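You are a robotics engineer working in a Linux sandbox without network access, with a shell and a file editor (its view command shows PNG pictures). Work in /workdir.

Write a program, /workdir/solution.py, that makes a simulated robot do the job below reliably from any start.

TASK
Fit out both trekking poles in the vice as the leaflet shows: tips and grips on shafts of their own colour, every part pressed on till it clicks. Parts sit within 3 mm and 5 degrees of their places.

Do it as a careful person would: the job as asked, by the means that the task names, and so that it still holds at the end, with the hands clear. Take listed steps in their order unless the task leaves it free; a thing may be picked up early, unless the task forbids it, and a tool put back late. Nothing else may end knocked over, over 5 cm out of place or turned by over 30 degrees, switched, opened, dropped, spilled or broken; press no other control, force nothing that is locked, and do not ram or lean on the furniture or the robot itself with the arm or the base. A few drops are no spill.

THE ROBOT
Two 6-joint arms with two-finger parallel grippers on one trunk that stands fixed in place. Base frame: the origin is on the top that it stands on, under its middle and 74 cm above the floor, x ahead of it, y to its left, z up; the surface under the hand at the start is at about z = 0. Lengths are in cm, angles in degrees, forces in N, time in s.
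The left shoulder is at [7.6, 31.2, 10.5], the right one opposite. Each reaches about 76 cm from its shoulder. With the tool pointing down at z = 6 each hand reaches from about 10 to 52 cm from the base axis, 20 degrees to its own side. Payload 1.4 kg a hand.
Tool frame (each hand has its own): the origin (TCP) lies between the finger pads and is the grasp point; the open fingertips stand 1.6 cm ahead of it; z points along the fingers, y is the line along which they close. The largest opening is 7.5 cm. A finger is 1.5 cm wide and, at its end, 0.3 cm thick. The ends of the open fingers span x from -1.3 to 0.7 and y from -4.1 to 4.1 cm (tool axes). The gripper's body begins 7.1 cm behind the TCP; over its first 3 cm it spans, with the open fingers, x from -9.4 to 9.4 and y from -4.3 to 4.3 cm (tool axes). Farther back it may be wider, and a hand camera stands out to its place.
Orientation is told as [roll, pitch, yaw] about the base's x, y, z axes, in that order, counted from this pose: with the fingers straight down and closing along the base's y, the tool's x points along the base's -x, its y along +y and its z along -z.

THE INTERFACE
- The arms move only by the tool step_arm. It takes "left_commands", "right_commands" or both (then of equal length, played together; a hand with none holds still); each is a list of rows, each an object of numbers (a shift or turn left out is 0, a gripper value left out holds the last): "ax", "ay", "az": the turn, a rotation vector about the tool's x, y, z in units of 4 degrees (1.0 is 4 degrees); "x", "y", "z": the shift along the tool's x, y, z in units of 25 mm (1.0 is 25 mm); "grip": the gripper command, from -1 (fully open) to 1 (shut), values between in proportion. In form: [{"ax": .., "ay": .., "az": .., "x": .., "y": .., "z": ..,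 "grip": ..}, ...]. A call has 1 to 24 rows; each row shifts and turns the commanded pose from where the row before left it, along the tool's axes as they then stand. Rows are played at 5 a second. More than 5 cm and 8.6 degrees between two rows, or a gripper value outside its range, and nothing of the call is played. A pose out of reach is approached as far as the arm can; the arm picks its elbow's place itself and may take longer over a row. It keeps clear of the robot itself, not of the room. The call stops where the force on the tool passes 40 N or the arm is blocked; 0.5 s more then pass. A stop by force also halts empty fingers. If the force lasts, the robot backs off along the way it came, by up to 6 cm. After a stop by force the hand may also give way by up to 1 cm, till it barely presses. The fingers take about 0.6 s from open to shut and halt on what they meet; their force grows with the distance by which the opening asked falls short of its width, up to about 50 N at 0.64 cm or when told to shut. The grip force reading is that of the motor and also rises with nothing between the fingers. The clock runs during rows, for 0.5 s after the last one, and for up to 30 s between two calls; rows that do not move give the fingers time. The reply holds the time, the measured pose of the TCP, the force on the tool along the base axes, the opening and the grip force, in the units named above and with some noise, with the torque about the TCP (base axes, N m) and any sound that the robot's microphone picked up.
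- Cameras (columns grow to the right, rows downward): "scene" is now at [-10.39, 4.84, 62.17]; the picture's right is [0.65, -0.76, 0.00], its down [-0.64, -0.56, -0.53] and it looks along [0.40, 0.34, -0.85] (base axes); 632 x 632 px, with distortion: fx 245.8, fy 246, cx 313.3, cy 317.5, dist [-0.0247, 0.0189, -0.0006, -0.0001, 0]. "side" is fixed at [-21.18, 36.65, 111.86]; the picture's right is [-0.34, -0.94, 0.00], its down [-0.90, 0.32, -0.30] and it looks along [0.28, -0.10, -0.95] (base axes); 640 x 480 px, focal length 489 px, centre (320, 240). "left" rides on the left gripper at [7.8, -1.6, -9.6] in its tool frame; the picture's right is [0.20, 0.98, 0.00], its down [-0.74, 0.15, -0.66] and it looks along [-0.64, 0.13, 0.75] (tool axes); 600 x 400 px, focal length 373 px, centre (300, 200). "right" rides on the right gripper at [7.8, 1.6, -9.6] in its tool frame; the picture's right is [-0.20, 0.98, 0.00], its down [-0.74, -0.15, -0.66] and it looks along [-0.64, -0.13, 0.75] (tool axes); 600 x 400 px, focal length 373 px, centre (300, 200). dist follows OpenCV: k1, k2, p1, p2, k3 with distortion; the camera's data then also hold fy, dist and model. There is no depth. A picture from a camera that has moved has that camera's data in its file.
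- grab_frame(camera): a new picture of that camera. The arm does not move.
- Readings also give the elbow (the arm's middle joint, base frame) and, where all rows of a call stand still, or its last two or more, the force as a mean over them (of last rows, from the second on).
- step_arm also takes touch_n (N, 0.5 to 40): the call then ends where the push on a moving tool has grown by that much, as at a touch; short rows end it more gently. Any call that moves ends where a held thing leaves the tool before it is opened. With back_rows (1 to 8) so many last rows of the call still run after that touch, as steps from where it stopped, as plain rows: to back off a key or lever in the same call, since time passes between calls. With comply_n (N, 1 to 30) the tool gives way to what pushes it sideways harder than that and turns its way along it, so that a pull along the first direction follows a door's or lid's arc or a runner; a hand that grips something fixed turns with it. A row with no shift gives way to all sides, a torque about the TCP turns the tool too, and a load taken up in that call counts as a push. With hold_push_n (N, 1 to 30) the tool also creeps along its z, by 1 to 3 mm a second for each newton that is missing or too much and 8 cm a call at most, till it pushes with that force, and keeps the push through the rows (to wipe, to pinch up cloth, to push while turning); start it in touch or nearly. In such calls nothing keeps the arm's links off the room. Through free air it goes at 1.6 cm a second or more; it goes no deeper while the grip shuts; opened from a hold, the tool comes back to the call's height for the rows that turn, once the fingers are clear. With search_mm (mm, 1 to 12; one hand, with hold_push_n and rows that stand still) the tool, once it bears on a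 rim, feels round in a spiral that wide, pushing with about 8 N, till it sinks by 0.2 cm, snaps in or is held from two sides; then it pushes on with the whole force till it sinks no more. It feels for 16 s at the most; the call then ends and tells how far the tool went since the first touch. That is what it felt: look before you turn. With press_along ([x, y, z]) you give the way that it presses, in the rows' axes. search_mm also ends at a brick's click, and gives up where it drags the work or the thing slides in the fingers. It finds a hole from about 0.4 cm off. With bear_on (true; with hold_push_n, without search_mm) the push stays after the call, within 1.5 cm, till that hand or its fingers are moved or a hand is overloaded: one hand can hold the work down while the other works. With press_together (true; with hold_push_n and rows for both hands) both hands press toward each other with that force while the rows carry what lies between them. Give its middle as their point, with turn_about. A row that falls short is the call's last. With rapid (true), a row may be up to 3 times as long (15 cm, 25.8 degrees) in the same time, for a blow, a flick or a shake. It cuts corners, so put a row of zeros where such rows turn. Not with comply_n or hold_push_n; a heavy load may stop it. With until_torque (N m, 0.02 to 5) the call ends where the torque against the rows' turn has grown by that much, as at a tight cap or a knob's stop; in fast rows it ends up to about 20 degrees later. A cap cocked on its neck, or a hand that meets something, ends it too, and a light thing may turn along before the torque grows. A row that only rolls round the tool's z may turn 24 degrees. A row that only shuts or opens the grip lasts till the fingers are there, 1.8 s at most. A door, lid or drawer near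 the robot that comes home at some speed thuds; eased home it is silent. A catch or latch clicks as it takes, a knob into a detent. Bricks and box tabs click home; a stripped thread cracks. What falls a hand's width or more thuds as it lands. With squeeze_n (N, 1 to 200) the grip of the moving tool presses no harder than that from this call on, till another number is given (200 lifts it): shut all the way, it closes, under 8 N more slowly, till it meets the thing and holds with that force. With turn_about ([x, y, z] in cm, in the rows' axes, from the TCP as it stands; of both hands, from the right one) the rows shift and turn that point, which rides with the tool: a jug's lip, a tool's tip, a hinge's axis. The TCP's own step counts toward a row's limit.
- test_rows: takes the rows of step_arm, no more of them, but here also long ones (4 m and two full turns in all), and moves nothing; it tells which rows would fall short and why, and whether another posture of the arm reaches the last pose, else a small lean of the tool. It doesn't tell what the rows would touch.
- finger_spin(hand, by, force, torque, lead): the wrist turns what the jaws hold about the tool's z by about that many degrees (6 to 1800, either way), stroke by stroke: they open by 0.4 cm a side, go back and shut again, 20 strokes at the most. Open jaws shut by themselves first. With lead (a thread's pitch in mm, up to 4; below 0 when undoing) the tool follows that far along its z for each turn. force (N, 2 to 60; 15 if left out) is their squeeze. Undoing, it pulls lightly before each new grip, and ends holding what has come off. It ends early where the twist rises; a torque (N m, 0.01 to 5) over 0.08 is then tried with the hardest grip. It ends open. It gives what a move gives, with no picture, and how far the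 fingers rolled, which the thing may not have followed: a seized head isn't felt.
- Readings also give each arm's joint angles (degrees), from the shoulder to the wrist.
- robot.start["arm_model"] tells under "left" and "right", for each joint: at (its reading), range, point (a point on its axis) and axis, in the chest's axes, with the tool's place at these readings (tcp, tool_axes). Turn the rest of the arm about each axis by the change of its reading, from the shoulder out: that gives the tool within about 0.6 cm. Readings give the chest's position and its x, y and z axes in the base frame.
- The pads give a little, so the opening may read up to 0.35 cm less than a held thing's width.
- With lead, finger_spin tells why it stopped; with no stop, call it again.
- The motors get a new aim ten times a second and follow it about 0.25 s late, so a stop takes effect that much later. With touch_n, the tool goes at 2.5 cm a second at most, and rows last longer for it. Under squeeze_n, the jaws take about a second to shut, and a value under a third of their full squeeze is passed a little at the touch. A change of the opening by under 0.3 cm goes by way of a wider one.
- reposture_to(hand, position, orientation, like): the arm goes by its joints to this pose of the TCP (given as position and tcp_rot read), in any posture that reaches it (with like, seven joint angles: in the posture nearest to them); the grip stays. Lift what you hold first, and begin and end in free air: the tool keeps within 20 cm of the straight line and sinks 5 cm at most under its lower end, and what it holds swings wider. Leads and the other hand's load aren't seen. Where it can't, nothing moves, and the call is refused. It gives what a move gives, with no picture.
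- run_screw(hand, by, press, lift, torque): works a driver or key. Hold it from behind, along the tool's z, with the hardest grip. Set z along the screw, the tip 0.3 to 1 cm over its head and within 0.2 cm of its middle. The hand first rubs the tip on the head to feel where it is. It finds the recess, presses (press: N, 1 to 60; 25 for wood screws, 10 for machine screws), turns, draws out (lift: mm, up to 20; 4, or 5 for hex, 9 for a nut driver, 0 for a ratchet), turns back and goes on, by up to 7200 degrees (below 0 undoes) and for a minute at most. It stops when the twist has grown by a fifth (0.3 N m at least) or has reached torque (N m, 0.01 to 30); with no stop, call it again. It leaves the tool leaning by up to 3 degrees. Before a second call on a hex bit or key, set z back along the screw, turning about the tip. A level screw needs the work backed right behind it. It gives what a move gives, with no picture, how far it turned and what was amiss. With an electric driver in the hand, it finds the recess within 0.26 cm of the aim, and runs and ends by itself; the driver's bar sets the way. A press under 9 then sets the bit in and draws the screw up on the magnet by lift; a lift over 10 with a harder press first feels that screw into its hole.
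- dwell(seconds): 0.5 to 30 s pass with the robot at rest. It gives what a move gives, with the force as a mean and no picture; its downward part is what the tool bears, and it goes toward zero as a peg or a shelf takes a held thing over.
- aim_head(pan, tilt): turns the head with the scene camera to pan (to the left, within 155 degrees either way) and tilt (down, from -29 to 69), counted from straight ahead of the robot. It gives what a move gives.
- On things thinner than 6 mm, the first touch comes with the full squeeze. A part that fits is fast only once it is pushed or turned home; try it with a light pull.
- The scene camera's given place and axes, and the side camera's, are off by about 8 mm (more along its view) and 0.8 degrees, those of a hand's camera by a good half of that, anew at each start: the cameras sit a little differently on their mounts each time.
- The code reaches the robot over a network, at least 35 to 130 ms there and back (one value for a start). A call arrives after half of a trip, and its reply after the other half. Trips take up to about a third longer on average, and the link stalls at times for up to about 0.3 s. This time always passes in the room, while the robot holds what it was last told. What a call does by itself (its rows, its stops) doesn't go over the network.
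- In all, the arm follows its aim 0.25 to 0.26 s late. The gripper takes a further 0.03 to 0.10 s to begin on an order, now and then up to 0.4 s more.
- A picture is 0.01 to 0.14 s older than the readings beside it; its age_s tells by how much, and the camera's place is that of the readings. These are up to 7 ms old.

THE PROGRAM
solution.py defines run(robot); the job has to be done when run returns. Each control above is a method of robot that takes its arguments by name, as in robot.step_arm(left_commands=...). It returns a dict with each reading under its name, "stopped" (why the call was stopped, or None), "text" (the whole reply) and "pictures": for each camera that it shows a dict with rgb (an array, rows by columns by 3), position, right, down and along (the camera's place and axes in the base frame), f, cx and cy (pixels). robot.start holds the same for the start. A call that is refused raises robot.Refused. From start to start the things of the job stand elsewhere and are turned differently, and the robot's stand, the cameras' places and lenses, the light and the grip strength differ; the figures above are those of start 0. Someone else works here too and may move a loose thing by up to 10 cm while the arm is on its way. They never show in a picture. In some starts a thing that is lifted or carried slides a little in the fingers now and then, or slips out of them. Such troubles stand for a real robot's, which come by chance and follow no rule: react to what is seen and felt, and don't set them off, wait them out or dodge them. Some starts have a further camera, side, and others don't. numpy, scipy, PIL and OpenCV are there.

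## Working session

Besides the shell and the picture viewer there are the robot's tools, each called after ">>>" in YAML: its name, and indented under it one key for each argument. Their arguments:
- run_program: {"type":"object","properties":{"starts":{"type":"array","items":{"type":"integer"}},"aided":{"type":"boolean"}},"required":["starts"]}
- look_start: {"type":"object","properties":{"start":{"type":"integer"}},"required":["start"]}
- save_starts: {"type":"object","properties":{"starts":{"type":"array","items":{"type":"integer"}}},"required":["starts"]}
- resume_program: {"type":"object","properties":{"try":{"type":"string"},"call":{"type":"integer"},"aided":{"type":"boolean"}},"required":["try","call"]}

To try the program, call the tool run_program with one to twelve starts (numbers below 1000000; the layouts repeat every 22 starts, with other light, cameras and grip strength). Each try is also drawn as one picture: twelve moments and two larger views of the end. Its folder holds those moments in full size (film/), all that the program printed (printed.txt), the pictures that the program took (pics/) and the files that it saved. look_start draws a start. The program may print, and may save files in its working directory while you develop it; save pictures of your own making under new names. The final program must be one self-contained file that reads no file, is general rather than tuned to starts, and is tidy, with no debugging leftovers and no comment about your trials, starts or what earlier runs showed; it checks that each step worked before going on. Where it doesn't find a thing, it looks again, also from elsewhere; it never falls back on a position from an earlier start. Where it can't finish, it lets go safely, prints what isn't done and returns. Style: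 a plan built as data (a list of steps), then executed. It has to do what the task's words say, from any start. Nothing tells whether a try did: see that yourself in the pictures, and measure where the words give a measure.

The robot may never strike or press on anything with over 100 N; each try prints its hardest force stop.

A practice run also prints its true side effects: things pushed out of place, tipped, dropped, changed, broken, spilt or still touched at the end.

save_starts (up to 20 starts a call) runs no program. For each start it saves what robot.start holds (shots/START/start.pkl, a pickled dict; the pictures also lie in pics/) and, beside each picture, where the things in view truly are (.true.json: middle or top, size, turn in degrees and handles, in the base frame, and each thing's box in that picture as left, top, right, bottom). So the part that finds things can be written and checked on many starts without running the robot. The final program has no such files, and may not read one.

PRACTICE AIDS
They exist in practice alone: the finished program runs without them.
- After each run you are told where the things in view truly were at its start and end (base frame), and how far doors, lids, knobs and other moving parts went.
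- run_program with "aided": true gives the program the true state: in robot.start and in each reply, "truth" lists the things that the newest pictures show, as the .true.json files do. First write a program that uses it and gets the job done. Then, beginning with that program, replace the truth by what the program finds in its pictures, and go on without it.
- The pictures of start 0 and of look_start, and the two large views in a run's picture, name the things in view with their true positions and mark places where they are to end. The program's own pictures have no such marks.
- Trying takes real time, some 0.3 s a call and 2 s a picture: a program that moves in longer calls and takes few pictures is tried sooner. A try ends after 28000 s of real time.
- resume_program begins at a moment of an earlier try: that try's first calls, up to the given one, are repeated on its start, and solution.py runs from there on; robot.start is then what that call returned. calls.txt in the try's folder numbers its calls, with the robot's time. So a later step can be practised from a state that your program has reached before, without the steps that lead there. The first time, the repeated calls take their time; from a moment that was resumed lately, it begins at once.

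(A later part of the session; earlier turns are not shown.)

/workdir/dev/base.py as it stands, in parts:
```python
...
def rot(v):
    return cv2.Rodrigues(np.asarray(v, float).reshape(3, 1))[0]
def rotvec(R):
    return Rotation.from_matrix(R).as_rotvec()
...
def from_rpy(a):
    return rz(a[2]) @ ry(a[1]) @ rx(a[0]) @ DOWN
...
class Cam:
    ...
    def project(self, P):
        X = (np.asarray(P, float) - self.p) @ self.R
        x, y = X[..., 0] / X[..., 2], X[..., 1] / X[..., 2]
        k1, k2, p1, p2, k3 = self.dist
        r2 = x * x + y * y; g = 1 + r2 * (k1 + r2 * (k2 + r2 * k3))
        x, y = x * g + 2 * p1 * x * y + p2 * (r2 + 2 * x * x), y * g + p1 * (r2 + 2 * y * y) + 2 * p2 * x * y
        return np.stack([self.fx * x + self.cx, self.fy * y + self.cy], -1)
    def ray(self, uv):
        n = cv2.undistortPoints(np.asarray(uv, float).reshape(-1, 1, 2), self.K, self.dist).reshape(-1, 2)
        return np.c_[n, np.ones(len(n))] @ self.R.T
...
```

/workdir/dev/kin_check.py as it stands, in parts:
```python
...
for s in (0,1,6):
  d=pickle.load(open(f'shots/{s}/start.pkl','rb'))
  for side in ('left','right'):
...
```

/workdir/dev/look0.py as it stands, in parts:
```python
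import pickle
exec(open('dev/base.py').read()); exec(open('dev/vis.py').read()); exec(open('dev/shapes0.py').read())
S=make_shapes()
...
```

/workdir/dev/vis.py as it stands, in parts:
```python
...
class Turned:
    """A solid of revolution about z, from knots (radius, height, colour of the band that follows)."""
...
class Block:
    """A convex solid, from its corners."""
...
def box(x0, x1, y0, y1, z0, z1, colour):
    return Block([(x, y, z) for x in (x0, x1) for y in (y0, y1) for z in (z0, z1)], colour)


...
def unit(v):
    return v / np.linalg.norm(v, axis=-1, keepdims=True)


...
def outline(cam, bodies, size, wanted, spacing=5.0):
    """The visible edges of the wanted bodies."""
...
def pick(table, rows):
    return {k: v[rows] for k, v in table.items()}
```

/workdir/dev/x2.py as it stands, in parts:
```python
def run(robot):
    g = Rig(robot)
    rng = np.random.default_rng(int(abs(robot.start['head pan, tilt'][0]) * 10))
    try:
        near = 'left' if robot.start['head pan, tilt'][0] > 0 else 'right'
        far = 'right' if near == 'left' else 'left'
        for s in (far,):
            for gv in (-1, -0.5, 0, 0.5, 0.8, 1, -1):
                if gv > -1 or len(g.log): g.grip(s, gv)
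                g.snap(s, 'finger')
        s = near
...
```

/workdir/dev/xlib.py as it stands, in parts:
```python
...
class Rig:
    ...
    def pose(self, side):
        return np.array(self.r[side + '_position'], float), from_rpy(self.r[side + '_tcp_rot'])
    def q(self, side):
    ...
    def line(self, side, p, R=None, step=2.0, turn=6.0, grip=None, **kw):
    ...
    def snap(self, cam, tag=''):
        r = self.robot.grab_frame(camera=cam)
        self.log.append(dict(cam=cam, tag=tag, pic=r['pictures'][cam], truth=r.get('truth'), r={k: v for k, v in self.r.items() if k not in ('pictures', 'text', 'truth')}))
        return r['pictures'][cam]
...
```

>>> run_program:
  starts: [2,7,8,16]
  aided: true

```text
start 2: the program ran to its end; ended at 68 s after 130 calls; force stops 0; side effects: none; picture: runs/006_start2/film.png
truly, at the start (base frame, cm): red pole tip middle [8.0, 48.5, 4.6], turned -67.0 degrees; mud basket middle [10.7, 56.1, 1.8], turned -67.0 degrees; rubber foot middle [4.7, 53.6, 2.8], turned -67.0 degrees; red pole grip middle [13.9, 51.0, 7.0], turned -67.0 degrees; grip cap middle [1.6, 48.5, 2.0], turned -67.0 degrees; blue pole tip middle [20.3, -4.5, 4.6], turned -91.0 degrees; mud basket middle [25.8, -10.6, 1.8], turned -91.0 degrees; rubber foot middle [19.3, -10.5, 2.8], turned -91.0 degrees; blue pole grip middle [26.8, -4.6, 7.0], turned -91.0 degrees; grip cap middle [14.5, -6.9, 2.0], turned -91.0 degrees; leaflet middle [42.8, 31.8, 13.3], turned -97.0 degrees; right peg board middle [21.3, -7.5, 1.3], turned -91.0 degrees; left peg board middle [7.7, 51.6, 1.3], turned -67.0 degrees
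truly, at the end (base frame, cm): red pole tip middle [8.0, 48.5, 4.6], turned -67.0 degrees; mud basket middle [10.7, 56.1, 1.8], turned -67.0 degrees; rubber foot middle [4.7, 53.6, 2.8], turned -67.0 degrees; red pole grip middle [13.9, 51.0, 7.0], turned -67.0 degrees; grip cap middle [1.6, 48.5, 2.0], turned -67.0 degrees; blue pole tip middle [20.3, -4.5, 4.6], turned -91.0 degrees; mud basket middle [25.8, -10.6, 1.8], turned -91.0 degrees; rubber foot middle [19.3, -10.5, 2.8], turned -91.0 degrees; blue pole grip middle [26.8, -4.6, 7.0], turned -91.0 degrees; grip cap middle [14.5, -6.9, 2.0], turned -91.0 degrees; right peg board middle [21.3, -7.5, 1.3], turned -91.0 degrees; leaflet middle [42.8, 31.8, 13.3], turned -97.0 degrees; left peg board middle [7.7, 51.6, 1.3], turned -67.0 degrees
1.0]
arrived left [16.03 24.98 12.99] err [ 0.02 -0.09 -0.02] [ 0.17  0.24 -0.53] q [ 25.8 -28.2 124.2  81.3  87.8  -5.3] F [1.0, 0.5, 0.8]
arrived left [16.34 23.59 13.87] err [-0.06 -0.03 -0.13] [-0.18 -0.22  0.44] q [ 36.6 -24.2 120.6  82.9  93.3  -0.2] F [-1.1, 0.6, -1.2]
arrived left [16.34 22.21 13.97] err [-0.02  0.07 -0.05] [ 0.01  0.4  -0.19] q [ 40.8 -25.  120.2  81.2  93.9   3.1] F [0.1, 1.4, -1.2]
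arrived left [16.99 20.03 13.24] err [0.01 0.12 0.14] [-0.04 -0.31  0.01] q [ 42.8 -19.6 118.4  79.3  94.   11.9] F [-0.9, 1.4, -0.8]
arrived left [16.08 19.03 12.28] err [ 0.02 -0.01  0.04] [ 0.17 -0.07  0.43] q [ 46.7 -20.9 121.4  75.9  91.8   9.2] F [0.2, 0.5, 0.9]
arrived left [16.87 15.78 12.08] err [ 0.07 -0.02 -0.05] [ 0.15  0.01 -0.06] q [ 49.6 -16.4 119.   71.4  85.7  -4.9] F [0.7, -1.0, 1.9]
arrived left [16.81 12.84 11.77] err [-0.14 -0.05 -0.07] [-0.12  0.16 -0.42] q [ 54.3 -15.1 118.6  66.5  87.1   7.1] F [2.1, -0.5, 1.7]
arrived left [16.28  9.83 13.33] err [ 0.06 -0.15 -0.07] [0.02 0.   0.32] q [ 61.3 -11.4 112.2  66.9  87.7   0.3] F [-0.9, 2.6, -1.4]
arrived left [12.42 14.26 15.5 ] err [-0.18  0.06 -0.08] [ 0.04 -0.09 -0.1 ] q [ 68.3 -12.5 109.1  83.5  90.1   0.4] F [-0.2, -0.7, 0.1]
arrived left [17.8  11.31 16.36] err [-0.03 -0.07  0.18] [ 0.35  0.45 -0.35] q [ 65.  -23.1 114.7  65.4 105.7  24.9] F [0.1, -0.8, 1.6]
arrived left [15.4   5.07 16.98] err [ 0.19  0.17 -0.15] [-0.12 -0.26  0.32] q [ 65.8 -16.7 110.6  58.7  81.9 -12.3] F [1.1, -0.9, 1.4]
arrived left [11.73  0.84 16.95] err [ 0.09 -0.1   0.05] [-0.42 -0.33 -0.49] q [81.1  6.6 86.5 76.5 94.2  0.1] F [0.4, 3.2, -2.2]
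arrived left [14.66  7.91 16.16] err [-0.1   0.2   0.06] [0.76 0.36 0.45] q [ 65.  -16.6 110.2  66.7  79.9 -19.1] F [0.8, -1.3, 1.0]
unreachable left [19.25 -3.   16.93] [  1.28   3.38 -50.96] [ 66.39  36.49  46.55 100.56  90.33  15.4 ]
arrived left [19.53  0.61 16.47] err [-0.12 -0.08 -0.01] [-0.99 -0.14 -0.19] q [63.4 13.3 79.9 77.8 87.9  8.2] F [-1.8, 2.4, -2.3]
arrived left [19.35  7.51 16.63] err [ 0.08 -0.12  0.04] [0.69 0.06 0.17] q [ 58.8  -4.1  98.2  72.8  85.4 -14.6] F [2.0, -2.8, 1.2]
unreachable left [24.28  0.73 16.78] [  0.9   -2.26 -57.56] [58.36 26.22 61.95 89.58 90.94  0.81]
arrived left [14.2   3.92 16.27] err [ 0.04 -0.05  0.01] [ 0.06  0.21 -0.14] q [ 70.2 -10.3 105.7  62.1  85.2  -3.8] F [1.6, -0.1, -0.2]
arrived left [12.42 14.26 15.5 ] err [-0.04 -0.02 -0.08] [-0.15 -0.17 -0.1 ] q [ 68.1 -12.5 109.   83.3  90.1   0.2] F [-0.2, 0.8, -1.9]

start 7: the program ran to its end; ended at 69 s after 127 calls; force stops 0; side effects: none; picture: runs/006_start7/film.png
truly, at the start (base frame, cm): red pole tip middle [24.4, 8.3, 4.6], turned -107.0 degrees; mud basket middle [31.4, 12.5, 1.8], turned -107.0 degrees; rubber foot middle [25.2, 14.3, 2.8], turned -107.0 degrees; red pole grip middle [30.7, 6.4, 7.0], turned -107.0 degrees; grip cap middle [19.6, 12.3, 2.0], turned -107.0 degrees; blue pole tip middle [11.4, -46.9, 4.6], turned -110.0 degrees; mud basket middle [14.5, -54.4, 1.8], turned -110.0 degrees; rubber foot middle [8.4, -52.2, 2.8], turned -110.0 degrees; blue pole grip middle [17.5, -49.0, 7.0], turned -110.0 degrees; grip cap middle [5.1, -47.3, 2.0], turned -110.0 degrees; leaflet middle [40.1, -29.3, 13.3], turned -99.0 degrees; left peg board middle [26.2, 10.9, 1.3], turned -107.0 degrees; right peg board middle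 [11.3, -50.0, 1.3], turned -110.0 degrees
truly, at the end (base frame, cm): red pole tip middle [24.4, 8.3, 4.6], turned -107.0 degrees; mud basket middle [31.4, 12.5, 1.8], turned -107.0 degrees; rubber foot middle [25.2, 14.3, 2.8], turned -107.0 degrees; red pole grip middle [30.7, 6.4, 7.0], turned -107.0 degrees; grip cap middle [19.6, 12.3, 2.0], turned -107.0 degrees; blue pole tip middle [11.4, -46.9, 4.6], turned -110.0 degrees; mud basket middle [14.5, -54.4, 1.8], turned -110.0 degrees; rubber foot middle [8.4, -52.2, 2.8], turned -110.0 degrees; blue pole grip middle [17.5, -49.0, 7.0], turned -110.0 degrees; grip cap middle [5.1, -47.3, 2.0], turned -110.0 degrees; left peg board middle [26.2, 10.9, 1.3], turned -107.0 degrees; leaflet middle [40.1, -29.3, 13.3], turned -99.0 degrees; right peg board middle [11.3, -50.0, 1.3], turned -110.0 degrees
err [ 0.06 -0.08  0.03] [-0.24  0.25 -0.16] q [ 22.1 -28.3 123.6  81.   92.1   4.8] F [0.3, -0.6, -1.6]
arrived right [ 16.26 -24.86  13.44] err [0.   0.1  0.08] [ 0.21 -0.34 -0.08] q [ 26.5 -23.5 121.1  84.1  86.9 -10.4] F [-1.0, -1.3, -2.0]
arrived right [ 16.6  -23.43  13.26] err [-0.02 -0.02 -0.01] [-0.27  0.24 -0.08] q [ 30.9 -24.1 121.6  81.4  86.8  -9.6] F [-1.1, -0.1, -1.1]
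arrived right [ 16.48 -22.1   11.99] err [-0.19 -0.14  0.14] [0.28 0.07 0.17] q [ 39.2 -26.5 125.   76.8  91.7   0.1] F [1.2, 0.5, 0.5]
arrived right [ 16.   -20.93  12.02] err [ 0.04  0.04 -0.12] [-0.01  0.3  -0.02] q [ 46.6 -24.9 124.7  75.8  92.6  -3.9] F [-1.1, -1.5, -1.6]
arrived right [ 16.24 -18.87  13.97] err [0.04 0.02 0.05] [-0.01 -0.58  0.34] q [ 47.5 -15.8 114.8  81.9  91.2   4.2] F [-1.7, -2.9, -1.0]
arrived right [ 16.64 -16.09  13.  ] err [0.07 0.01 0.06] [ 0.08  0.13 -0.27] q [ 52.7 -15.6 116.1  75.3  93.5  12.1] F [0.4, -1.2, -0.3]
arrived right [ 16.9  -12.68  12.34] err [ 0.05 -0.05 -0.02] [-0.03  0.07 -0.12] q [ 56.7  -8.5 112.3  72.7  86.6  -9. ] F [-1.3, -2.0, -1.5]
arrived right [16.9  -8.62 12.03] err [-0.3  -0.    0.13] [-0.12  0.16  0.56] q [ 62.7  -3.5 108.   69.2  89.4   2.5] F [-1.0, -1.7, -1.3]
arrived right [ 13.53 -14.76  15.5 ] err [-0.05 -0.14 -0.33] [ 0.31 -0.04 -0.62] q [ 63.5 -13.  109.9  82.7  89.9   0.4] F [1.2, 2.3, 1.0]
arrived right [17.51 -2.83 16.22] err [-0.15  0.08  0.12] [-0.06  0.1   0.22] q [ 65.2  -2.3  97.8  66.4  80.3 -22.7] F [-1.6, -1.7, -1.8]
unreachable right [23.54  5.06 16.04] [ 0.66 -0.36 76.58] [ 64.47  45.04  33.02 101.73  89.28 -12.11]
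arrived right [16.21  3.51 16.34] err [ 0.04  0.16 -0.01] [ 0.48  0.1  -0.09] q [73.7 18.1 73.7 77.6 96.1 18.4] F [0.1, -4.6, -1.4]
arrived right [17.26 -1.36 16.34] err [ 0.05 -0.12  0.04] [-0.44 -0.27 -0.14] q [ 69.7   2.6  92.5  69.1  87.8 -17.8] F [0.3, 1.9, 1.3]
unreachable right [24.52  7.57 16.89] [ 2.87  1.47 59.15] None
arrived right [17.64  1.23 16.53] err [ 0.16 -0.06  0.04] [-0.34  0.13  0.57] q [69.8  0.3 96.  58.8 92.6  5.8] F [0.8, 0.0, 0.3]
arrived right [18.22 -5.18 16.72] err [ 0.19  0.01 -0.06] [ 0.23 -0.23 -0.74] q [ 65.1 -13.3 108.2  58.3  92.9   0.5] F [0.8, 1.5, 1.0]
unreachable right [25.48  6.19 16.58] [ 0.13  0.28 70.76] None
unreachable right [22.61  4.58 16.04] [-0.11  1.98 88.83] [ 67.13  43.18  36.84 101.78  90.83 -21.69]
arrived right [ 13.53 -14.76  15.5 ] err [-0.21 -0.12  0.  ] [0.22 0.45 0.18] q [ 63.8 -12.7 109.   83.8  89.5  -0.1] F [0.9, 1.0, -0.8]

start 8: the program ran to its end; ended at 61 s after 130 calls; force stops 0; side effects: none; picture: runs/006_start8/film.png
truly, at the start (base frame, cm): red pole tip middle [7.5, 48.5, 4.6], turned -76.0 degrees; mud basket middle [11.4, 55.7, 1.8], turned -76.0 degrees; rubber foot middle [5.1, 54.0, 2.8], turned -76.0 degrees; red pole grip middle [13.8, 50.1, 7.0], turned -76.0 degrees; grip cap middle [1.3, 49.5, 2.0], turned -76.0 degrees; blue pole tip middle [19.0, -8.4, 4.6], turned -84.0 degrees; mud basket middle [25.1, -13.7, 1.8], turned -84.0 degrees; rubber foot middle [18.7, -14.5, 2.8], turned -84.0 degrees; blue pole grip middle [25.4, -7.7, 7.0], turned -84.0 degrees; grip cap middle [13.5, -11.5, 2.0], turned -84.0 degrees; leaflet middle [45.8, 24.8, 13.3], turned -100.0 degrees; right peg board middle [20.3, -11.3, 1.3], turned -84.0 degrees; left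 peg board middle [7.8, 51.6, 1.3], turned -76.0 degrees
truly, at the end (base frame, cm): red pole tip middle [7.5, 48.5, 4.6], turned -76.0 degrees; mud basket middle [11.4, 55.7, 1.8], turned -76.0 degrees; rubber foot middle [5.1, 54.0, 2.8], turned -76.0 degrees; red pole grip middle [13.8, 50.1, 7.0], turned -76.0 degrees; grip cap middle [1.3, 49.5, 2.0], turned -76.0 degrees; blue pole tip middle [19.0, -8.4, 4.6], turned -84.0 degrees; mud basket middle [25.1, -13.7, 1.8], turned -84.0 degrees; rubber foot middle [18.7, -14.5, 2.8], turned -84.0 degrees; blue pole grip middle [25.4, -7.7, 7.0], turned -84.0 degrees; grip cap middle [13.5, -11.5, 2.0], turned -84.0 degrees; right peg board middle [20.3, -11.3, 1.3], turned -84.0 degrees; leaflet middle [45.8, 24.8, 13.3], turned -100.0 degrees; left peg board middle [7.8, 51.6, 1.3], turned -76.0 degrees
-27.2 123.8  82.2  91.2  -3.3] F [-1.2, 0.2, -1.5]
arrived left [16.6  24.69 13.14] err [-0.08  0.14  0.04] [ 0.13 -0.11 -0.28] q [ 26.  -21.8 121.1  83.6  88.9  -3.5] F [-1.7, -1.4, -0.7]
arrived left [16.28 23.63 11.93] err [ 0.01 -0.04 -0.03] [-0.29  0.09  0.17] q [ 33.8 -21.1 123.6  80.4  91.8   1.6] F [-1.3, 0.6, -0.1]
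arrived left [16.86 21.82 12.73] err [ 0.08  0.05 -0.05] [ 0.41  0.16 -0.08] q [ 33.1 -24.2 122.6  77.6  86.1  -3.9] F [-0.6, -0.5, -1.6]
arrived left [15.85 21.07 13.41] err [ 0.02 -0.11 -0.02] [-0.35 -0.17 -0.32] q [ 39.7 -20.2 119.2  81.6  87.9   0.4] F [-1.1, 1.6, -1.3]
arrived left [16.94 18.11 12.36] err [-0.01  0.   -0.13] [0.18 0.25 0.34] q [ 47.2 -22.2 122.2  72.1  88.7  -4. ] F [-1.1, 1.8, -2.4]
arrived left [17.01 15.6  13.3 ] err [ 0.13 -0.22 -0.15] [-0.27 -0.12 -0.46] q [ 52.  -16.3 116.2  72.9  89.5   0.9] F [-0.2, 1.8, -1.7]
arrived left [16.6  13.16 13.02] err [-0.04  0.16  0.25] [ 0.41 -0.03  0.33] q [ 55.1 -20.4 118.8  67.   88.2   4.4] F [0.8, 1.3, 0.7]
arrived left [16.07 10.23 12.77] err [-0.15 -0.11 -0.01] [-0.3   0.32  0.23] q [ 63.8  -3.1 106.7  74.4  90.6   0.7] F [-1.9, 2.9, -0.8]
arrived left [11.56 13.94 15.5 ] err [ 0.08 -0.14  0.05] [ 0.2  -0.57  0.  ] q [ 71.3 -11.9 108.3  83.7  90.6   0.4] F [0.1, -0.5, -0.5]
arrived left [17.64  0.21 16.55] err [-0.05  0.05 -0.12] [ 0.04  0.7  -0.2 ] q [68.8 16.6 75.8 83.1 93.8 13.9] F [-0.3, 3.0, -1.9]
unreachable left [24.13 -3.06 16.05] [ -0.58  -4.93 -50.38] [60.24 31.55 55.24 88.26 90.27  9.83]
unreachable left [14.75 -4.18 16.9 ] [  3.15  -3.66 -87.64] [78.01 26.06 61.78 88.02 92.5  -9.61]
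arrived left [18.88  4.3  16.98] err [0.11 0.15 0.05] [ 0.29 -0.08 -0.21] q [63.2 -1.4 94.9 71.  95.8 21.2] F [0.6, -2.9, 2.0]
arrived left [19.6   5.06 16.98] err [0.01 0.1  0.09] [-0.21 -0.03  0.55] q [ 65.3 -11.3 105.7  59.9 100.5  14.5] F [1.5, -2.0, 1.8]
arrived left [13.5   3.51 16.08] err [ 0.03 -0.03 -0.05] [-0.13 -0.08  0.05] q [ 74.3 -16.2 112.6  54.5  93.   10.5] F [0.0, -2.0, 1.9]
arrived left [17.59  3.53 16.09] err [-0.05 -0.05  0.13] [-0.38  0.01 -0.02] q [68.5 -1.6 97.3 67.7 92.3 -4.9] F [-0.8, 1.7, -1.7]
arrived left [21.07 -0.89 16.16] err [-0.08 -0.16 -0.13] [ 0.31 -0.04 -0.62] q [64.2 13.  81.2 72.2 95.4 20.9] F [-1.6, 3.1, -1.9]
unreachable left [17.13 -5.1  16.93] [  2.9    0.14 -53.79] [71.54 37.46 44.25 99.3  92.72 17.78]
arrived left [11.56 13.94 15.5 ] err [-0.03  0.03 -0.14] [ 0.13 -0.38  0.6 ] q [ 71.2 -12.4 109.1  83.3  90.4   0.8] F [0.6, -1.2, 1.7]

start 16: the program ran to its end; ended at 69 s after 136 calls; force stops 0; side effects: none; picture: runs/006_start16/film.png
truly, at the start (base frame, cm): red pole tip middle [13.5, 8.1, 4.6], turned -87.0 degrees; mud basket middle [18.7, 14.3, 1.8], turned -87.0 degrees; rubber foot middle [12.2, 14.0, 2.8], turned -87.0 degrees; red pole grip middle [20.0, 8.4, 7.0], turned -87.0 degrees; grip cap middle [7.6, 10.3, 2.0], turned -87.0 degrees; blue pole tip middle [4.6, -45.7, 4.6], turned -106.0 degrees; mud basket middle [8.2, -53.0, 1.8], turned -106.0 degrees; rubber foot middle [1.9, -51.1, 2.8], turned -106.0 degrees; blue pole grip middle [10.8, -47.5, 7.0], turned -106.0 degrees; grip cap middle [-1.7, -46.4, 2.0], turned -106.0 degrees; leaflet middle [40.1, -8.1, 13.3], turned -87.0 degrees; left peg board middle [14.3, 11.1, 1.3], turned -87.0 degrees; right peg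 board middle [4.7, -48.8, 1.3], turned -106.0 degrees
truly, at the end (base frame, cm): red pole tip middle [13.5, 8.1, 4.6], turned -87.0 degrees; mud basket middle [18.7, 14.3, 1.8], turned -87.0 degrees; rubber foot middle [12.2, 14.0, 2.8], turned -87.0 degrees; red pole grip middle [20.0, 8.4, 7.0], turned -87.0 degrees; grip cap middle [7.6, 10.3, 2.0], turned -87.0 degrees; blue pole tip middle [4.6, -45.7, 4.6], turned -106.0 degrees; mud basket middle [8.2, -53.0, 1.8], turned -106.0 degrees; rubber foot middle [1.9, -51.1, 2.8], turned -106.0 degrees; blue pole grip middle [10.8, -47.5, 7.0], turned -106.0 degrees; grip cap middle [-1.7, -46.4, 2.0], turned -106.0 degrees; left peg board middle [14.3, 11.1, 1.3], turned -87.0 degrees; leaflet middle [40.1, -8.1, 13.3], turned -87.0 degrees; right peg board middle [4.7, -48.8, 1.3], turned -106.0 degrees
43] q [ 25.9 -29.5 127.8  77.5  90.2   4. ] F [-0.9, -1.4, -0.6]
arrived right [ 16.13 -23.72  11.72] err [ 0.07 -0.02 -0.05] [-0.09 -0.24 -0.25] q [ 30.2 -29.2 127.4  76.8  90.8   6.6] F [-0.7, -0.9, -1.3]
arrived right [ 16.89 -21.8   12.69] err [-0.01  0.05  0.03] [ 0.46 -0.28 -0.17] q [ 38.9 -22.2 121.5  78.6  92.8   5.1] F [0.1, -1.4, -1.7]
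arrived right [ 15.91 -21.02  11.82] err [ 0.05 -0.12  0.12] [-0.4   0.03  0.01] q [ 42.  -20.9 122.8  78.2  88.5  -6.7] F [0.3, -1.2, 0.1]
arrived right [ 16.54 -18.54  12.1 ] err [-0.09  0.03 -0.09] [0.16 0.32 0.56] q [ 47.3 -15.5 119.1  77.1  92.3   9.9] F [-1.6, -0.4, -1.6]
arrived right [ 16.04 -16.87  13.46] err [ 0.11  0.02 -0.02] [-0.15  0.01 -0.34] q [ 54.  -18.5 117.2  76.   90.6  -3.9] F [1.1, 0.3, 1.0]
arrived right [ 16.13 -13.91  13.86] err [ 0.01  0.01 -0.02] [-0.01 -0.36 -0.04] q [ 57.3 -18.4 116.   71.4  89.1  -1.1] F [0.6, 0.1, 1.7]
arrived right [ 16.13 -10.13  13.87] err [-0.1  -0.12 -0.02] [-0.05 -0.02  0.02] q [ 59.7  -4.2 105.2  76.1  87.5   7.4] F [-0.9, -1.9, -2.0]
arrived right [  9.37 -13.34  15.5 ] err [-0.05  0.12  0.06] [0.08 0.39 0.12] q [ 78.5 -12.1 108.3  83.7  89.6  -0.1] F [1.1, 1.9, 1.5]
arrived right [17.16 -1.17 16.55] err [ 0.02  0.04 -0.11] [-0.2  -0.16 -0.26] q [ 70.3  15.8  77.1  84.3  88.3 -16.8] F [-0.6, -2.9, -1.1]
arrived right [15.63 -6.36 16.41] err [ 0.24 -0.12  0.01] [-0.13 -0.03 -0.06] q [ 60.9 -16.9 111.4  61.4  74.  -24.9] F [1.3, 1.1, 2.6]
arrived right [14.79 -1.18 16.76] err [-0.26 -0.15  0.03] [0.12 0.09 0.5 ] q [ 75.8  -6.  101.2  61.2  98.5  15.8] F [-0.5, -1.4, -0.9]
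arrived right [ 7.56 -0.84 16.76] err [0.18 0.05 0.02] [ 0.06  0.12 -0.55] q [ 87.6   6.4  87.1  77.9  86.7 -20.1] F [0.0, -2.8, -2.1]
arrived right [ 9.59  0.68 16.69] err [-0.12  0.11  0.01] [-0.16  0.08  0.51] q [83.  -0.1 95.  65.8 94.4 21.5] F [0.0, -2.7, -1.2]
arrived right [10.22 -0.96 16.8 ] err [ 0.08  0.08 -0.01] [ 0.33  0.01 -0.27] q [83.2 -0.6 95.  68.7 94.8  7.3] F [-0.2, 1.5, 0.5]
arrived right [ 8.98 -3.37 16.05] err [ 0.11 -0.19  0.06] [-0.45 -0.18 -0.23] q [ 83.9  -6.6 102.   67.9  91.    0.4] F [-0.6, 1.6, 1.7]
unreachable right [17.09  4.03 16.1 ] [ 1.88  2.53 56.65] [69.3  34.21 52.07 95.78 87.61 12.64]
arrived right [11.25 -3.25 16.38] err [-0.12  0.18 -0.12] [0.04 0.1  0.51] q [ 79.  -15.5 111.1  56.4  92.5  11.1] F [0.6, 2.1, 1.4]
arrived right [  9.37 -13.34  15.5 ] err [-0.02  0.02  0.15] [ 0.27 -0.16 -0.38] q [ 78.6 -12.4 108.4  83.8  90.1   0.4] F [-0.4, -1.4, -1.1]
```

```bash
cd /workdir; python3 - <<'E'
import pickle,numpy as np,cv2
log=pickle.load(open('runs/006_start8/log.pkl','rb'))
ims=[]
for i in (0,2,3,5):
    e=log[i]; print(e['cam'],e['r'][e['cam']+'_gripper_width'])
    im=e['pic']['rgb'][::-1,::-1][:300]
    im=(255*np.clip(im/200.,0,1)**0.6).astype(np.uint8)
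    im=cv2.resize(im,None,fx=1.6,fy=1.6,interpolation=cv2.INTER_CUBIC)
    for x in range(0,600,50): cv2.line(im,(int(x*1.6),0),(int(x*1.6),6),(255,0,0),1); cv2.putText(im,str(x),(int(x*1.6),18),0,0.4,(255,0,0),1)
    for y in range(50,300,50): cv2.line(im,(0,int(y*1.6)),(6,int(y*1.6)),(255,0,0),1); cv2.putText(im,str(y),(8,int(y*1.6)),0,0.4,(255,0,0),1)
    ims.append(im)
cv2.imwrite('dev/m0.png',np.vstack([np.hstack(ims[:2]),np.hstack(ims[2:])])[...,::-1])
print([log[i]['r'][log[i]['cam']+'_gripper_width'] for i in range(7)])
E
```

```text
right 7.5
right 3.78
right 1.91
right 0.0
[7.5, 5.58, 3.78, 1.91, 0.79, 0.0, 7.49]
```

View /workdir/dev/m0.png

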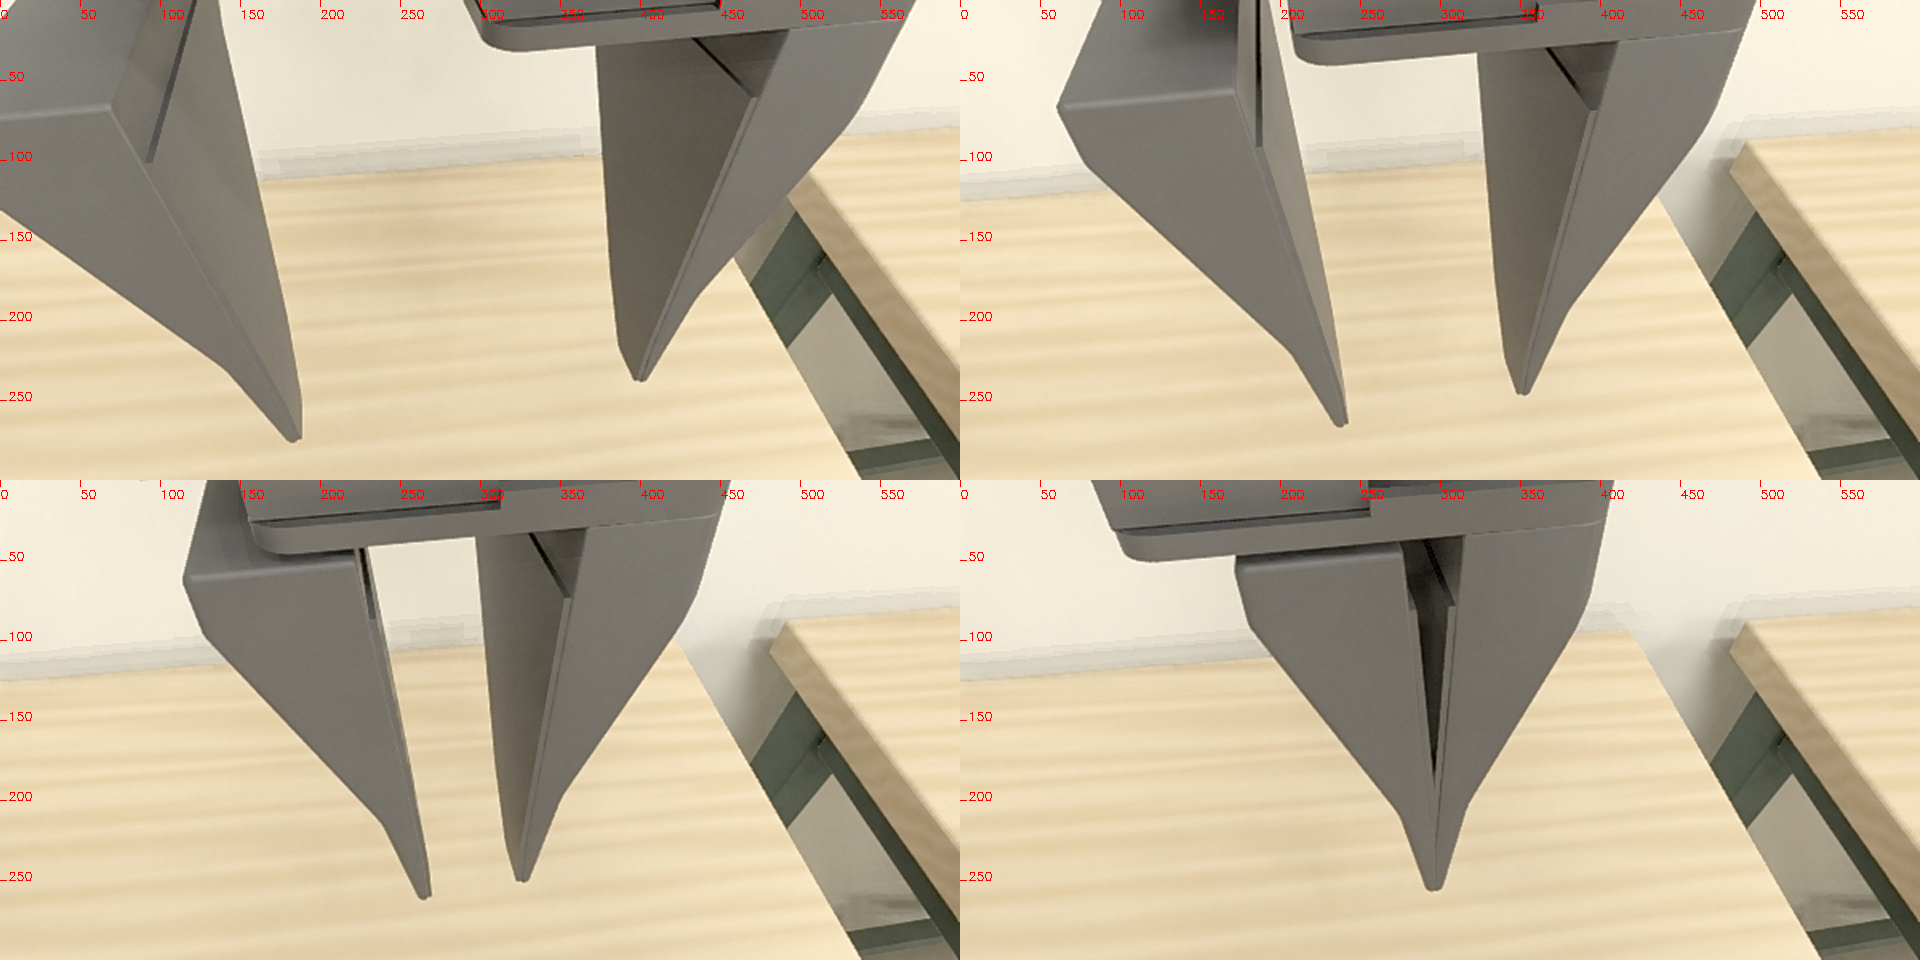

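```bash
cd /workdir; cat > dev/tri.py <<'E'
import pickle
exec(open('dev/base.py').read())
np.set_printoptions(precision=2,suppress=True)
R=np.array([[-0.203,0.979,0],[-0.738,-0.153,-0.657],[-0.643,-0.133,0.754]])
cam=Cam(dict(position=[7.8,1.6,-9.6],right=R[0],down=R[1],along=R[2],f=373.3,cx=300,cy=200))
def tri(obs):
    A=np.zeros((3,3)); b=np.zeros(3)
    for y,u,v in obs:
        d=cam.ray([600-u,400-v])[0]; d/=np.linalg.norm(d); o=cam.p-[0,y,0]
        M=np.eye(3)-np.outer(d,d); A+=M; b+=M@o
    X=np.linalg.solve(A,b)
    return X,np.array([np.array([600,400])-cam.project(X+[0,y,0])-[u,v] for y,u,v in obs]).ravel()
for n,o in dict(Ltip=[(3.75,185,276),(1.89,238,266),(0,293,256)],Rtip=[(-3.75,400,238),(-1.89,352,246),(0,300,256)],
  Lkink=[(3.75,142,231),(1.89,207,221),(0.95,240,215),(0,274,207)],Rkink=[(-3.75,433,187),(-1.89,380,193),(0,317,202)],
  Lk2=[(1.89,79,103),(.95,128,98),(0,181,92)],Rk2=[(-1.89,463,96),(0,381,96)],Rk3=[(-3.75,534,72),(-1.89,473,72),(-.95,436,69),(0,394,72)],
  Lkno=[(1.89,61,67),(.95,114,62),(0,171,55)],Lkni=[(3.75,69,66),(1.89,172,56),(0,276,41)],
  Lpad=[(3.75,93,101),(1.89,187,91),(.95,232,86)],Rpad=[(-3.75,471,60),(-1.89,395,69),(-.95,354,73),(0,306,78)],
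  Rback=[(-3.75,387,216),(-1.89,341,225),(-.95,317,229)],
  bar=[(-3.75,325,32),(-1.89,228,41),(-.95,176,46),(0,122,51)],bar2=[(-3.75,447,5),(-1.89,360,13),(-.95,312,17),(0,256,22)]).items(): print(n,*tri(o))
# back edge of the pad lies in the inner plane
for y,pts in [(-3.75,[(387,216),(380,150),(372,28)]),(3.75,[(188,250),(179,195),(137,0)])]:
    for u,v in pts:
        d=cam.ray([600-u,400-v])[0]; print(y,cam.p+d*(y-cam.p[1])/d[1])
E
python3 dev/tri.py
```

```text
Ltip [0.73 0.4  1.66] [-0.66 -0.42  1.07 -0.08 -0.42  0.48]
Rtip [0.76 0.14 1.64] [ 0.27 -0.1  -0.44  0.51  0.18 -0.42]
Lkink [ 0.8   0.95 -1.16] [-1.17 -0.67  1.04 -1.3   0.83 -0.49 -0.78  2.39]
Rkink [ 0.75 -0.42 -1.05] [ 1.04 -2.07 -2.17  0.84  1.18  1.3 ]
Lk2 [ 1.06  2.6  -5.48] [-0.96  0.42  1.75 -0.38 -0.8  -0.03]
Rk2 [ 1.57 -1.42 -5.05] [ 0.57 -5.05 -0.29  5.22]
Rk3 [ 0.52 -2.21 -4.86] [ 4.74 -9.82 -3.13 -1.81 -2.39  5.4   1.91  6.78]
Lkno [ 1.01  2.6  -6.2 ] [-1.24 -0.17  1.8  -0.72 -0.66  0.87]
Lkni [ 0.91  0.66 -6.18] [-2.05 -1.32  2.07 -1.89 -0.69  3.13]
Lpad [ 0.62  0.64 -5.22] [ 0.13  0.35 -0.12 -0.14  0.03 -0.2 ]
Rpad [ 0.93  0.   -5.38] [ 1.56 -0.22 -1.41 -0.35 -2.2   0.34  2.21  0.23]
Rback [-0.35  0.21  1.75] [ 0.17  0.81 -0.08 -0.43 -0.08 -0.4 ]
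bar [ 0.88  3.43 -6.31] [-0.02 -0.26 -0.07  0.05  0.19  0.01 -0.06  0.21]
bar2 [ 0.86  0.93 -6.6 ] [ 1.99 -0.23 -2.02 -0.03 -2.48  0.34  2.73 -0.09]
-3.75 [-0.71 -3.75  2.19]
-3.75 [-2.48 -3.75  0.2 ]
-3.75 [-5.07 -3.75 -3.45]
3.75 [0.61 3.75 0.4 ]
3.75 [-0.69  3.75 -0.8 ]
3.75 [-3.62  3.75 -5.53]
```

```bash
cd /workdir; cat >> dev/vis.py <<'E'


TONE = np.array([[0.3, 0.3, 0.3], [0.71, 0.0, -0.71], [0.41, -0.82, 0.41]])


def tone(rgb):
    """Log brightness and two log colour ratios; differences of these do not depend on the light."""
    return (np.log(np.asarray(rgb, np.float32) + 14) @ TONE.T).astype(np.float32)


def sample(image, uv):
    m = (uv - 0.5).astype(np.float32).reshape(uv.shape[0], -1, 2)
    return cv2.remap(image, m, None, cv2.INTER_LINEAR, borderMode=cv2.BORDER_REPLICATE).reshape(*uv.shape[:-1], -1)


def likeness(step, want):
    """1 where a step of tone is the one wanted, 0 where there is none or another."""
    size = (want * want).sum(-1)
    gain = (step * want).sum(-1) / size
    across = np.maximum((step * step).sum(-1) - gain * gain * size, 0) / (size * np.maximum(gain, 0.6) ** 2 + 0.02)
    return np.clip(gain / 0.6, 0, 1) * np.clip(1 - 1.6 * across, 0, 1)


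class Picture:
    def __init__(self, rgb):
        self.rgb = cv2.GaussianBlur(rgb.astype(np.float32), (0, 0), 0.6)
        self.size = rgb.shape[:2]
        self.fine = tone(self.rgb)
        self.soft = {}

    def agreement(self, e, uv, blur):
        """How well edges would match, were they at uv (candidates by edges by 2)."""
        if blur not in self.soft:
            self.soft[blur] = cv2.GaussianBlur(self.fine, (0, 0), blur)
        image, off = self.soft[blur], e['n'] * (1.3 * blur + 0.7)
        return likeness(sample(image, uv + off) - sample(image, uv - off), 0.8 * e['want'])

    def locate(self, e, reach):
        """The offset of each edge along its normal, and how well it matches there."""
        span = math.ceil(np.max(reach)) + 4
        s = np.arange(-2 * span, 2 * span + 1) / 2
        at = e['uv'][:, None] + s[:, None] * e['n'][:, None]
        side = 0.8 * e['n'][:, None, ::-1] * [1, -1]
        rgb = (sample(self.rgb, at + side) + sample(self.rgb, at - side)) / 2
        tones = tone(rgb)
        match = likeness(tones[:, 8:] - tones[:, :-8], e['want'][:, None])
        s = s[4:-4]
        slope = ((rgb[:, 5:-3] - rgb[:, 3:-5]) * unit(rgb[:, 8:] - rgb[:, :-8] + 1e-6)).sum(-1)
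        peak = np.zeros_like(slope, bool)
        peak[:, 1:-1] = (slope[:, 1:-1] >= slope[:, :-2]) & (slope[:, 1:-1] > slope[:, 2:])
        reach = np.broadcast_to(reach, len(slope))[:, None]
        crisp = np.clip(slope / (0.22 * np.linalg.norm(rgb[:, 8:] - rgb[:, :-8], axis=-1) + 1), 0, 1)
        score = peak * match * crisp * np.exp(-0.5 * (s / reach) ** 2) * (np.abs(s) <= reach + 0.5)
        rows, best = np.arange(len(score)), score.argmax(1).clip(1, len(s) - 2)
        a, b, c = (slope[rows, best + k] for k in (-1, 0, 1))
        shift = np.clip((a - c) / np.minimum(a - 2 * b + c, -1e-6) / 2, -0.5, 0.5) / 2
        return s[best] + shift, np.where(score[rows, best] > 0, (match * crisp)[rows, best], 0)


def contrasted(e, least=0.16):
    e['want'] = tone(e['b']) - tone(e['a'])
    return pick(e, np.linalg.norm(e['want'], axis=1) > least)


def flow(cam, P):
    """How the pixels of points P move as they shift and turn (rad) about the camera, in base axes."""
    X = (P - cam.p) @ cam.R
    J = np.zeros((len(P), 2, 3))
    J[:, 0, 0] = cam.fx / X[:, 2]
    J[:, 1, 1] = cam.fy / X[:, 2]
    J[:, :, 2] = -X[:, :2] * [cam.fx, cam.fy] / X[:, 2:] ** 2
    J = J @ cam.R.T
    return np.concatenate([J, np.cross((P - cam.p)[:, None], J)], -1)
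E
cat > dev/shapes0.py <<'E'

def turned(colour, *knots):
    return Turned([(k[0], k[1], k[2] if len(k) > 2 else colour) for k in knots])
def make_shapes():
    S = {}
    for c in ('red', 'blue'):
        S['tip', c] = turned(c, (0, 0), (1.1, 0), (1.1, 1.2), (0.85, 1.2), (0.85, 2.7), (0.55, 4.7), (0.45, 6.5), (0.2, 6.5, 'grey'), (0.2, 7.2, 'grey'), (0, 7.2))
        S['grip', c] = turned(c, (0, 0), (1.6, 0), (1.75, 0.3), (1.75, 0.9), (1.48, 2.0), (1.5, 3.5), (1.6, 6), (1.55, 7.5), (1.42, 9.4), (1.6, 10.9), (0.8, 10.9), (0.8, 11.75), (0.68, 11.9), (0, 11.9))
        S['thin', c] = turned(c, (0, 0), (1.0, 0), (1.0, 0.15), (0.58, 0.15), (0.58, 2.4, 'steel'), (0.58, 4.2, 'steel'), (0.46, 4.35, 'steel'), (0, 4.35))
        S['thick', c] = turned(c, (0, 0), (1.25, 0), (1.25, 0.15), (0.85, 0.15), (0.85, 2.4, 'steel'), (0.85, 4.2, 'steel'), (0.73, 4.35, 'steel'), (0, 4.35))
    S['foot'] = turned('grey', (0, 0), (0.95, 0), (1.1, 2.2), (1.3, 2.4), (1.3, 3.3), (1.1, 3.6), (0, 3.6))
    S['cap'] = turned('black', (0, 0), (1.7, 0), (1.8, 0.3), (1.8, 1.1), (1.55, 1.55), (1.0, 1.85), (0, 2.0))
    S['basket'] = turned('black', (0.7, 0), (1.15, 0), (1.15, 0.4), (2.45, 0.4), (2.45, 0.7), (1.15, 0.9), (1.15, 1.6), (0.7, 1.6), (0.7, 0))
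    S['board'] = box(-9.5, 9.5, -6.5, 6.5, 0, 1, 'board')
    S['vice'] = box(-2.5, 2.5, -17.5, 17.5, 0, 3, 'vice')
    return S
SEATS = {'grip': (5.5, -3), 'tip': (-1, -3), 'basket': (4.5, 3), 'foot': (-2, 3), 'cap': (-6.8, -0.5)}
# finger sections: z, front x, back x, inner y, outer y
SECT = np.array([[1.65, 0.75, -0.35, 0.0, 0.27], [-1.1, 0.78, -2.2, 0.1, 0.68], [-5.4, 0.9, -4.8, 0.33, 2.3], [-6.2, 0.95, -5.0, 0.4, 2.3]])
def finger_blocks(sect, sign):
    ring = lambda s: [(x, sign * y, s[0]) for x in s[1:3] for y in s[3:5]]
    B = [Block(ring(a) + ring(b), 'finger') for a, b in zip(sect[:-1], sect[1:])]
    if sign < 0: B.append(box(0.0, 0.95, -2.3, 3.75, -9.0, -6.25, 'finger'))
    else: B.append(box(-5.0, 0.95, 0.4, 2.3, -7.5, -6.2, 'finger'))
    return B
def nominal_mount(side):
    s = 1 if side == 'left' else -1
    R = np.array([[0.203 * s, 0.979, 0], [-0.738, 0.153 * s, -0.657], [-0.643, 0.133 * s, 0.754]]).T
    u, _, vt = np.linalg.svd(R)
    return np.array([7.8, -1.6 * s, -9.7]), u @ vt
E
cat > dev/calfinger.py <<'E'
import pickle,glob
exec(open('dev/base.py').read()); exec(open('dev/vis.py').read()); exec(open('dev/shapes0.py').read())
np.set_printoptions(precision=3,suppress=True,linewidth=200)
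groups=[]
for s in range(0,40):
    d=pickle.load(open(f'shots/{s}/start.pkl','rb'))
    h='right' if d['head pan, tilt'][0]>0 else 'left'
    if s not in (2,7,8,16): groups.append((h,[(d['pictures'][h],d[h+'_gripper_width'])],d,f'shot{s}'))
for s in (2,7,8,16):
    log=pickle.load(open(f'runs/006_start{s}/log.pkl','rb'))
    for h in ('left','right'):
        L=[e for e in log if e['cam']==h and e['tag']=='finger']
        groups.append((h,[(e['pic'],e['r'][h+'_gripper_width']) for e in L],L[0]['r'],f'run{s}'))
Z=np.array([0,0,100.])
def mk(h,pic,x):
    cam=Cam(pic); p,R=nominal_mount(h); cam.p=p+x[:3]+Z; cam.R=rot(x[3:])@R; return cam
def bodies(sect,w):
    return [(b,Z+[0,sg*w/2,0],np.eye(3)) for sg in (1,-1) for b in finger_blocks(sect,sg)]
pics=[[Picture(p['rgb']) for p,w in g[1]] for g in groups]
X=np.zeros((len(groups),6)); sect=SECT.copy()
SIG=np.r_[[.3]*3,[.009]*3]
rng=np.random.default_rng(0)
def edges(h,pic,w,x,sect):
    cam=mk(h,pic,x); B=bodies(sect,w)
    e=outline(cam,B,(400,600),[0,1,4,5],2.5)
    e=pick(e,(e['ca']==0)|(e['cb']==0))
    e=contrasted(e)
    return cam,e
for gi,(h,L,_,_) in enumerate(groups):
    pic,w=L[0]; cam,e=edges(h,pic,w,X[gi],sect); J=-flow(cam,e['P'])
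    mu=np.zeros(6); C=np.diag(SIG**2)
    for blur in (4,4,2.5,2.5,1.5):
        c=rng.multivariate_normal(mu,C,1500); sc=pics[gi][0].agreement(e,e['uv']+np.einsum('nij,cj->cni',J,c),blur).mean(1)-0.002*((c/SIG)**2).sum(1)
        top=c[np.argsort(-sc)[:40]]; mu=top.mean(0); C=np.cov(top.T)*1.5
    X[gi]=mu
for it in range(14):
    ns=sect.size; N=ns+6*len(groups); H=np.zeros((N,N)); b=np.zeros(N); rs=[]
    reach=max(2,7-it)
    for gi,(h,L,_,_) in enumerate(groups):
        for (pic,w),P in zip(L,pics[gi]):
            cam,e=edges(h,pic,w,X[gi],sect); off,q=P.locate(e,reach)
            F=np.einsum('ni,nij->nj',e['n'],flow(cam,e['P']))
            J=np.zeros((len(off),N)); J[:,ns+6*gi:ns+6*gi+6]=-F
            sg=np.where(e['who']<4,1,-1); blk=e['who']%4
            for k,wt in ((e['ki'].astype(int),1-e['kt']),(e['kj'].astype(int),e['kt'])):
                row=blk+k//4; n=np.arange(len(off))
                np.add.at(J,(n,row*5),F[:,2]*wt); np.add.at(J,(n,row*5+1+(k%4)//2),F[:,0]*wt); np.add.at(J,(n,row*5+3+k%2),F[:,1]*wt*sg)
            W=q/(1+(off/(reach/3))**2)**2/4
            H+=J.T@(J*W[:,None]); b+=J.T@(W*off); rs.append(off[q>.5])
    pr=np.r_[np.full(ns,.4),np.tile(SIG,len(groups))]; pr[3]=0.01
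    H+=np.diag(1/pr**2); b-=np.r_[(sect-SECT).ravel(),X.ravel()]/pr**2
    d=np.linalg.solve(H,b); sect+=d[:ns].reshape(sect.shape); X+=d[ns:].reshape(-1,6)
    rs=np.concatenate(rs)
print(len(rs),np.median(abs(rs)),rs.std()); print(sect)
X2=X*[1,1,1,57.3,57.3,57.3]
print(X2.mean(0),X2.std(0)); print(X2[-8:])
given=[]
for (h,L,r,n),x in zip(groups,X):
    R=from_rpy(r[h+'_tcp_rot']); c=Cam(L[0][0]); p0,R0=nominal_mount(h)
    given.append(np.r_[R.T@(c.p-r[h+'_position'])-p0,np.degrees(rotvec(R.T@c.R@R0.T))])
given=np.array(given); print('given',given.mean(0),given.std(0))
pickle.dump((sect,{(g[3],g[0]):x for g,x in zip(groups,X)}),open('dev/finger.pkl','wb'))
ims=[]
for gi,k in ((-1,0),(-1,2),(-2,0),(-2,3),(0,0),(1,0)):
    h,L,_,_=groups[gi]; pic,w=L[k]; cam=mk(h,pic,X[gi]); e=outline(cam,bodies(sect,w),(400,600),range(8),3); im=pic['rgb'].copy()
    for u,v in e['uv']: im[int(v),int(u)]=(0,255,0)
    ims.append(im[::-1,::-1][:300])
cv2.imwrite('dev/m0.png',np.vstack([np.hstack(ims[i:i+3]) for i in (0,3)])[...,::-1])
E
time python3 dev/calfinger.py
```

```text
11338 0.1772766336798668 0.34701336638202435
[[ 1.482  0.623 -0.596 -0.003  0.279]
 [-1.129  0.599 -2.826  0.063  0.753]
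 [-4.45   0.63  -5.911  0.304  2.107]
 [-6.2    0.95  -5.     0.4    2.3  ]]
[ 0.033 -0.025 -0.01   0.003 -0.024 -0.024] [0.424 0.258 0.48  0.247 0.221 0.178]
[[ 0.182  0.316 -0.613 -0.118  0.17   0.079]
 [-0.496 -0.052 -0.001  0.159  0.494 -0.108]
 [ 0.351 -0.336  0.241 -0.177 -0.113  0.251]
 [-0.197  0.072  0.298 -0.308 -0.125 -0.144]
 [ 0.721 -0.14  -0.303  0.16   0.065 -0.282]
 [-0.027 -0.225 -0.008  0.217 -0.563 -0.095]
 [ 0.786  0.161 -0.825 -0.085 -0.289 -0.153]
 [-0.29   0.079  0.489 -0.099  0.007  0.103]]
given [ 0.024 -0.001 -0.062 -0.004  0.015  0.007] [0.039 0.05  0.069 0.057 0.056 0.056]
real	0m37.999s
user	0m56.355s
sys	0m4.180s
```

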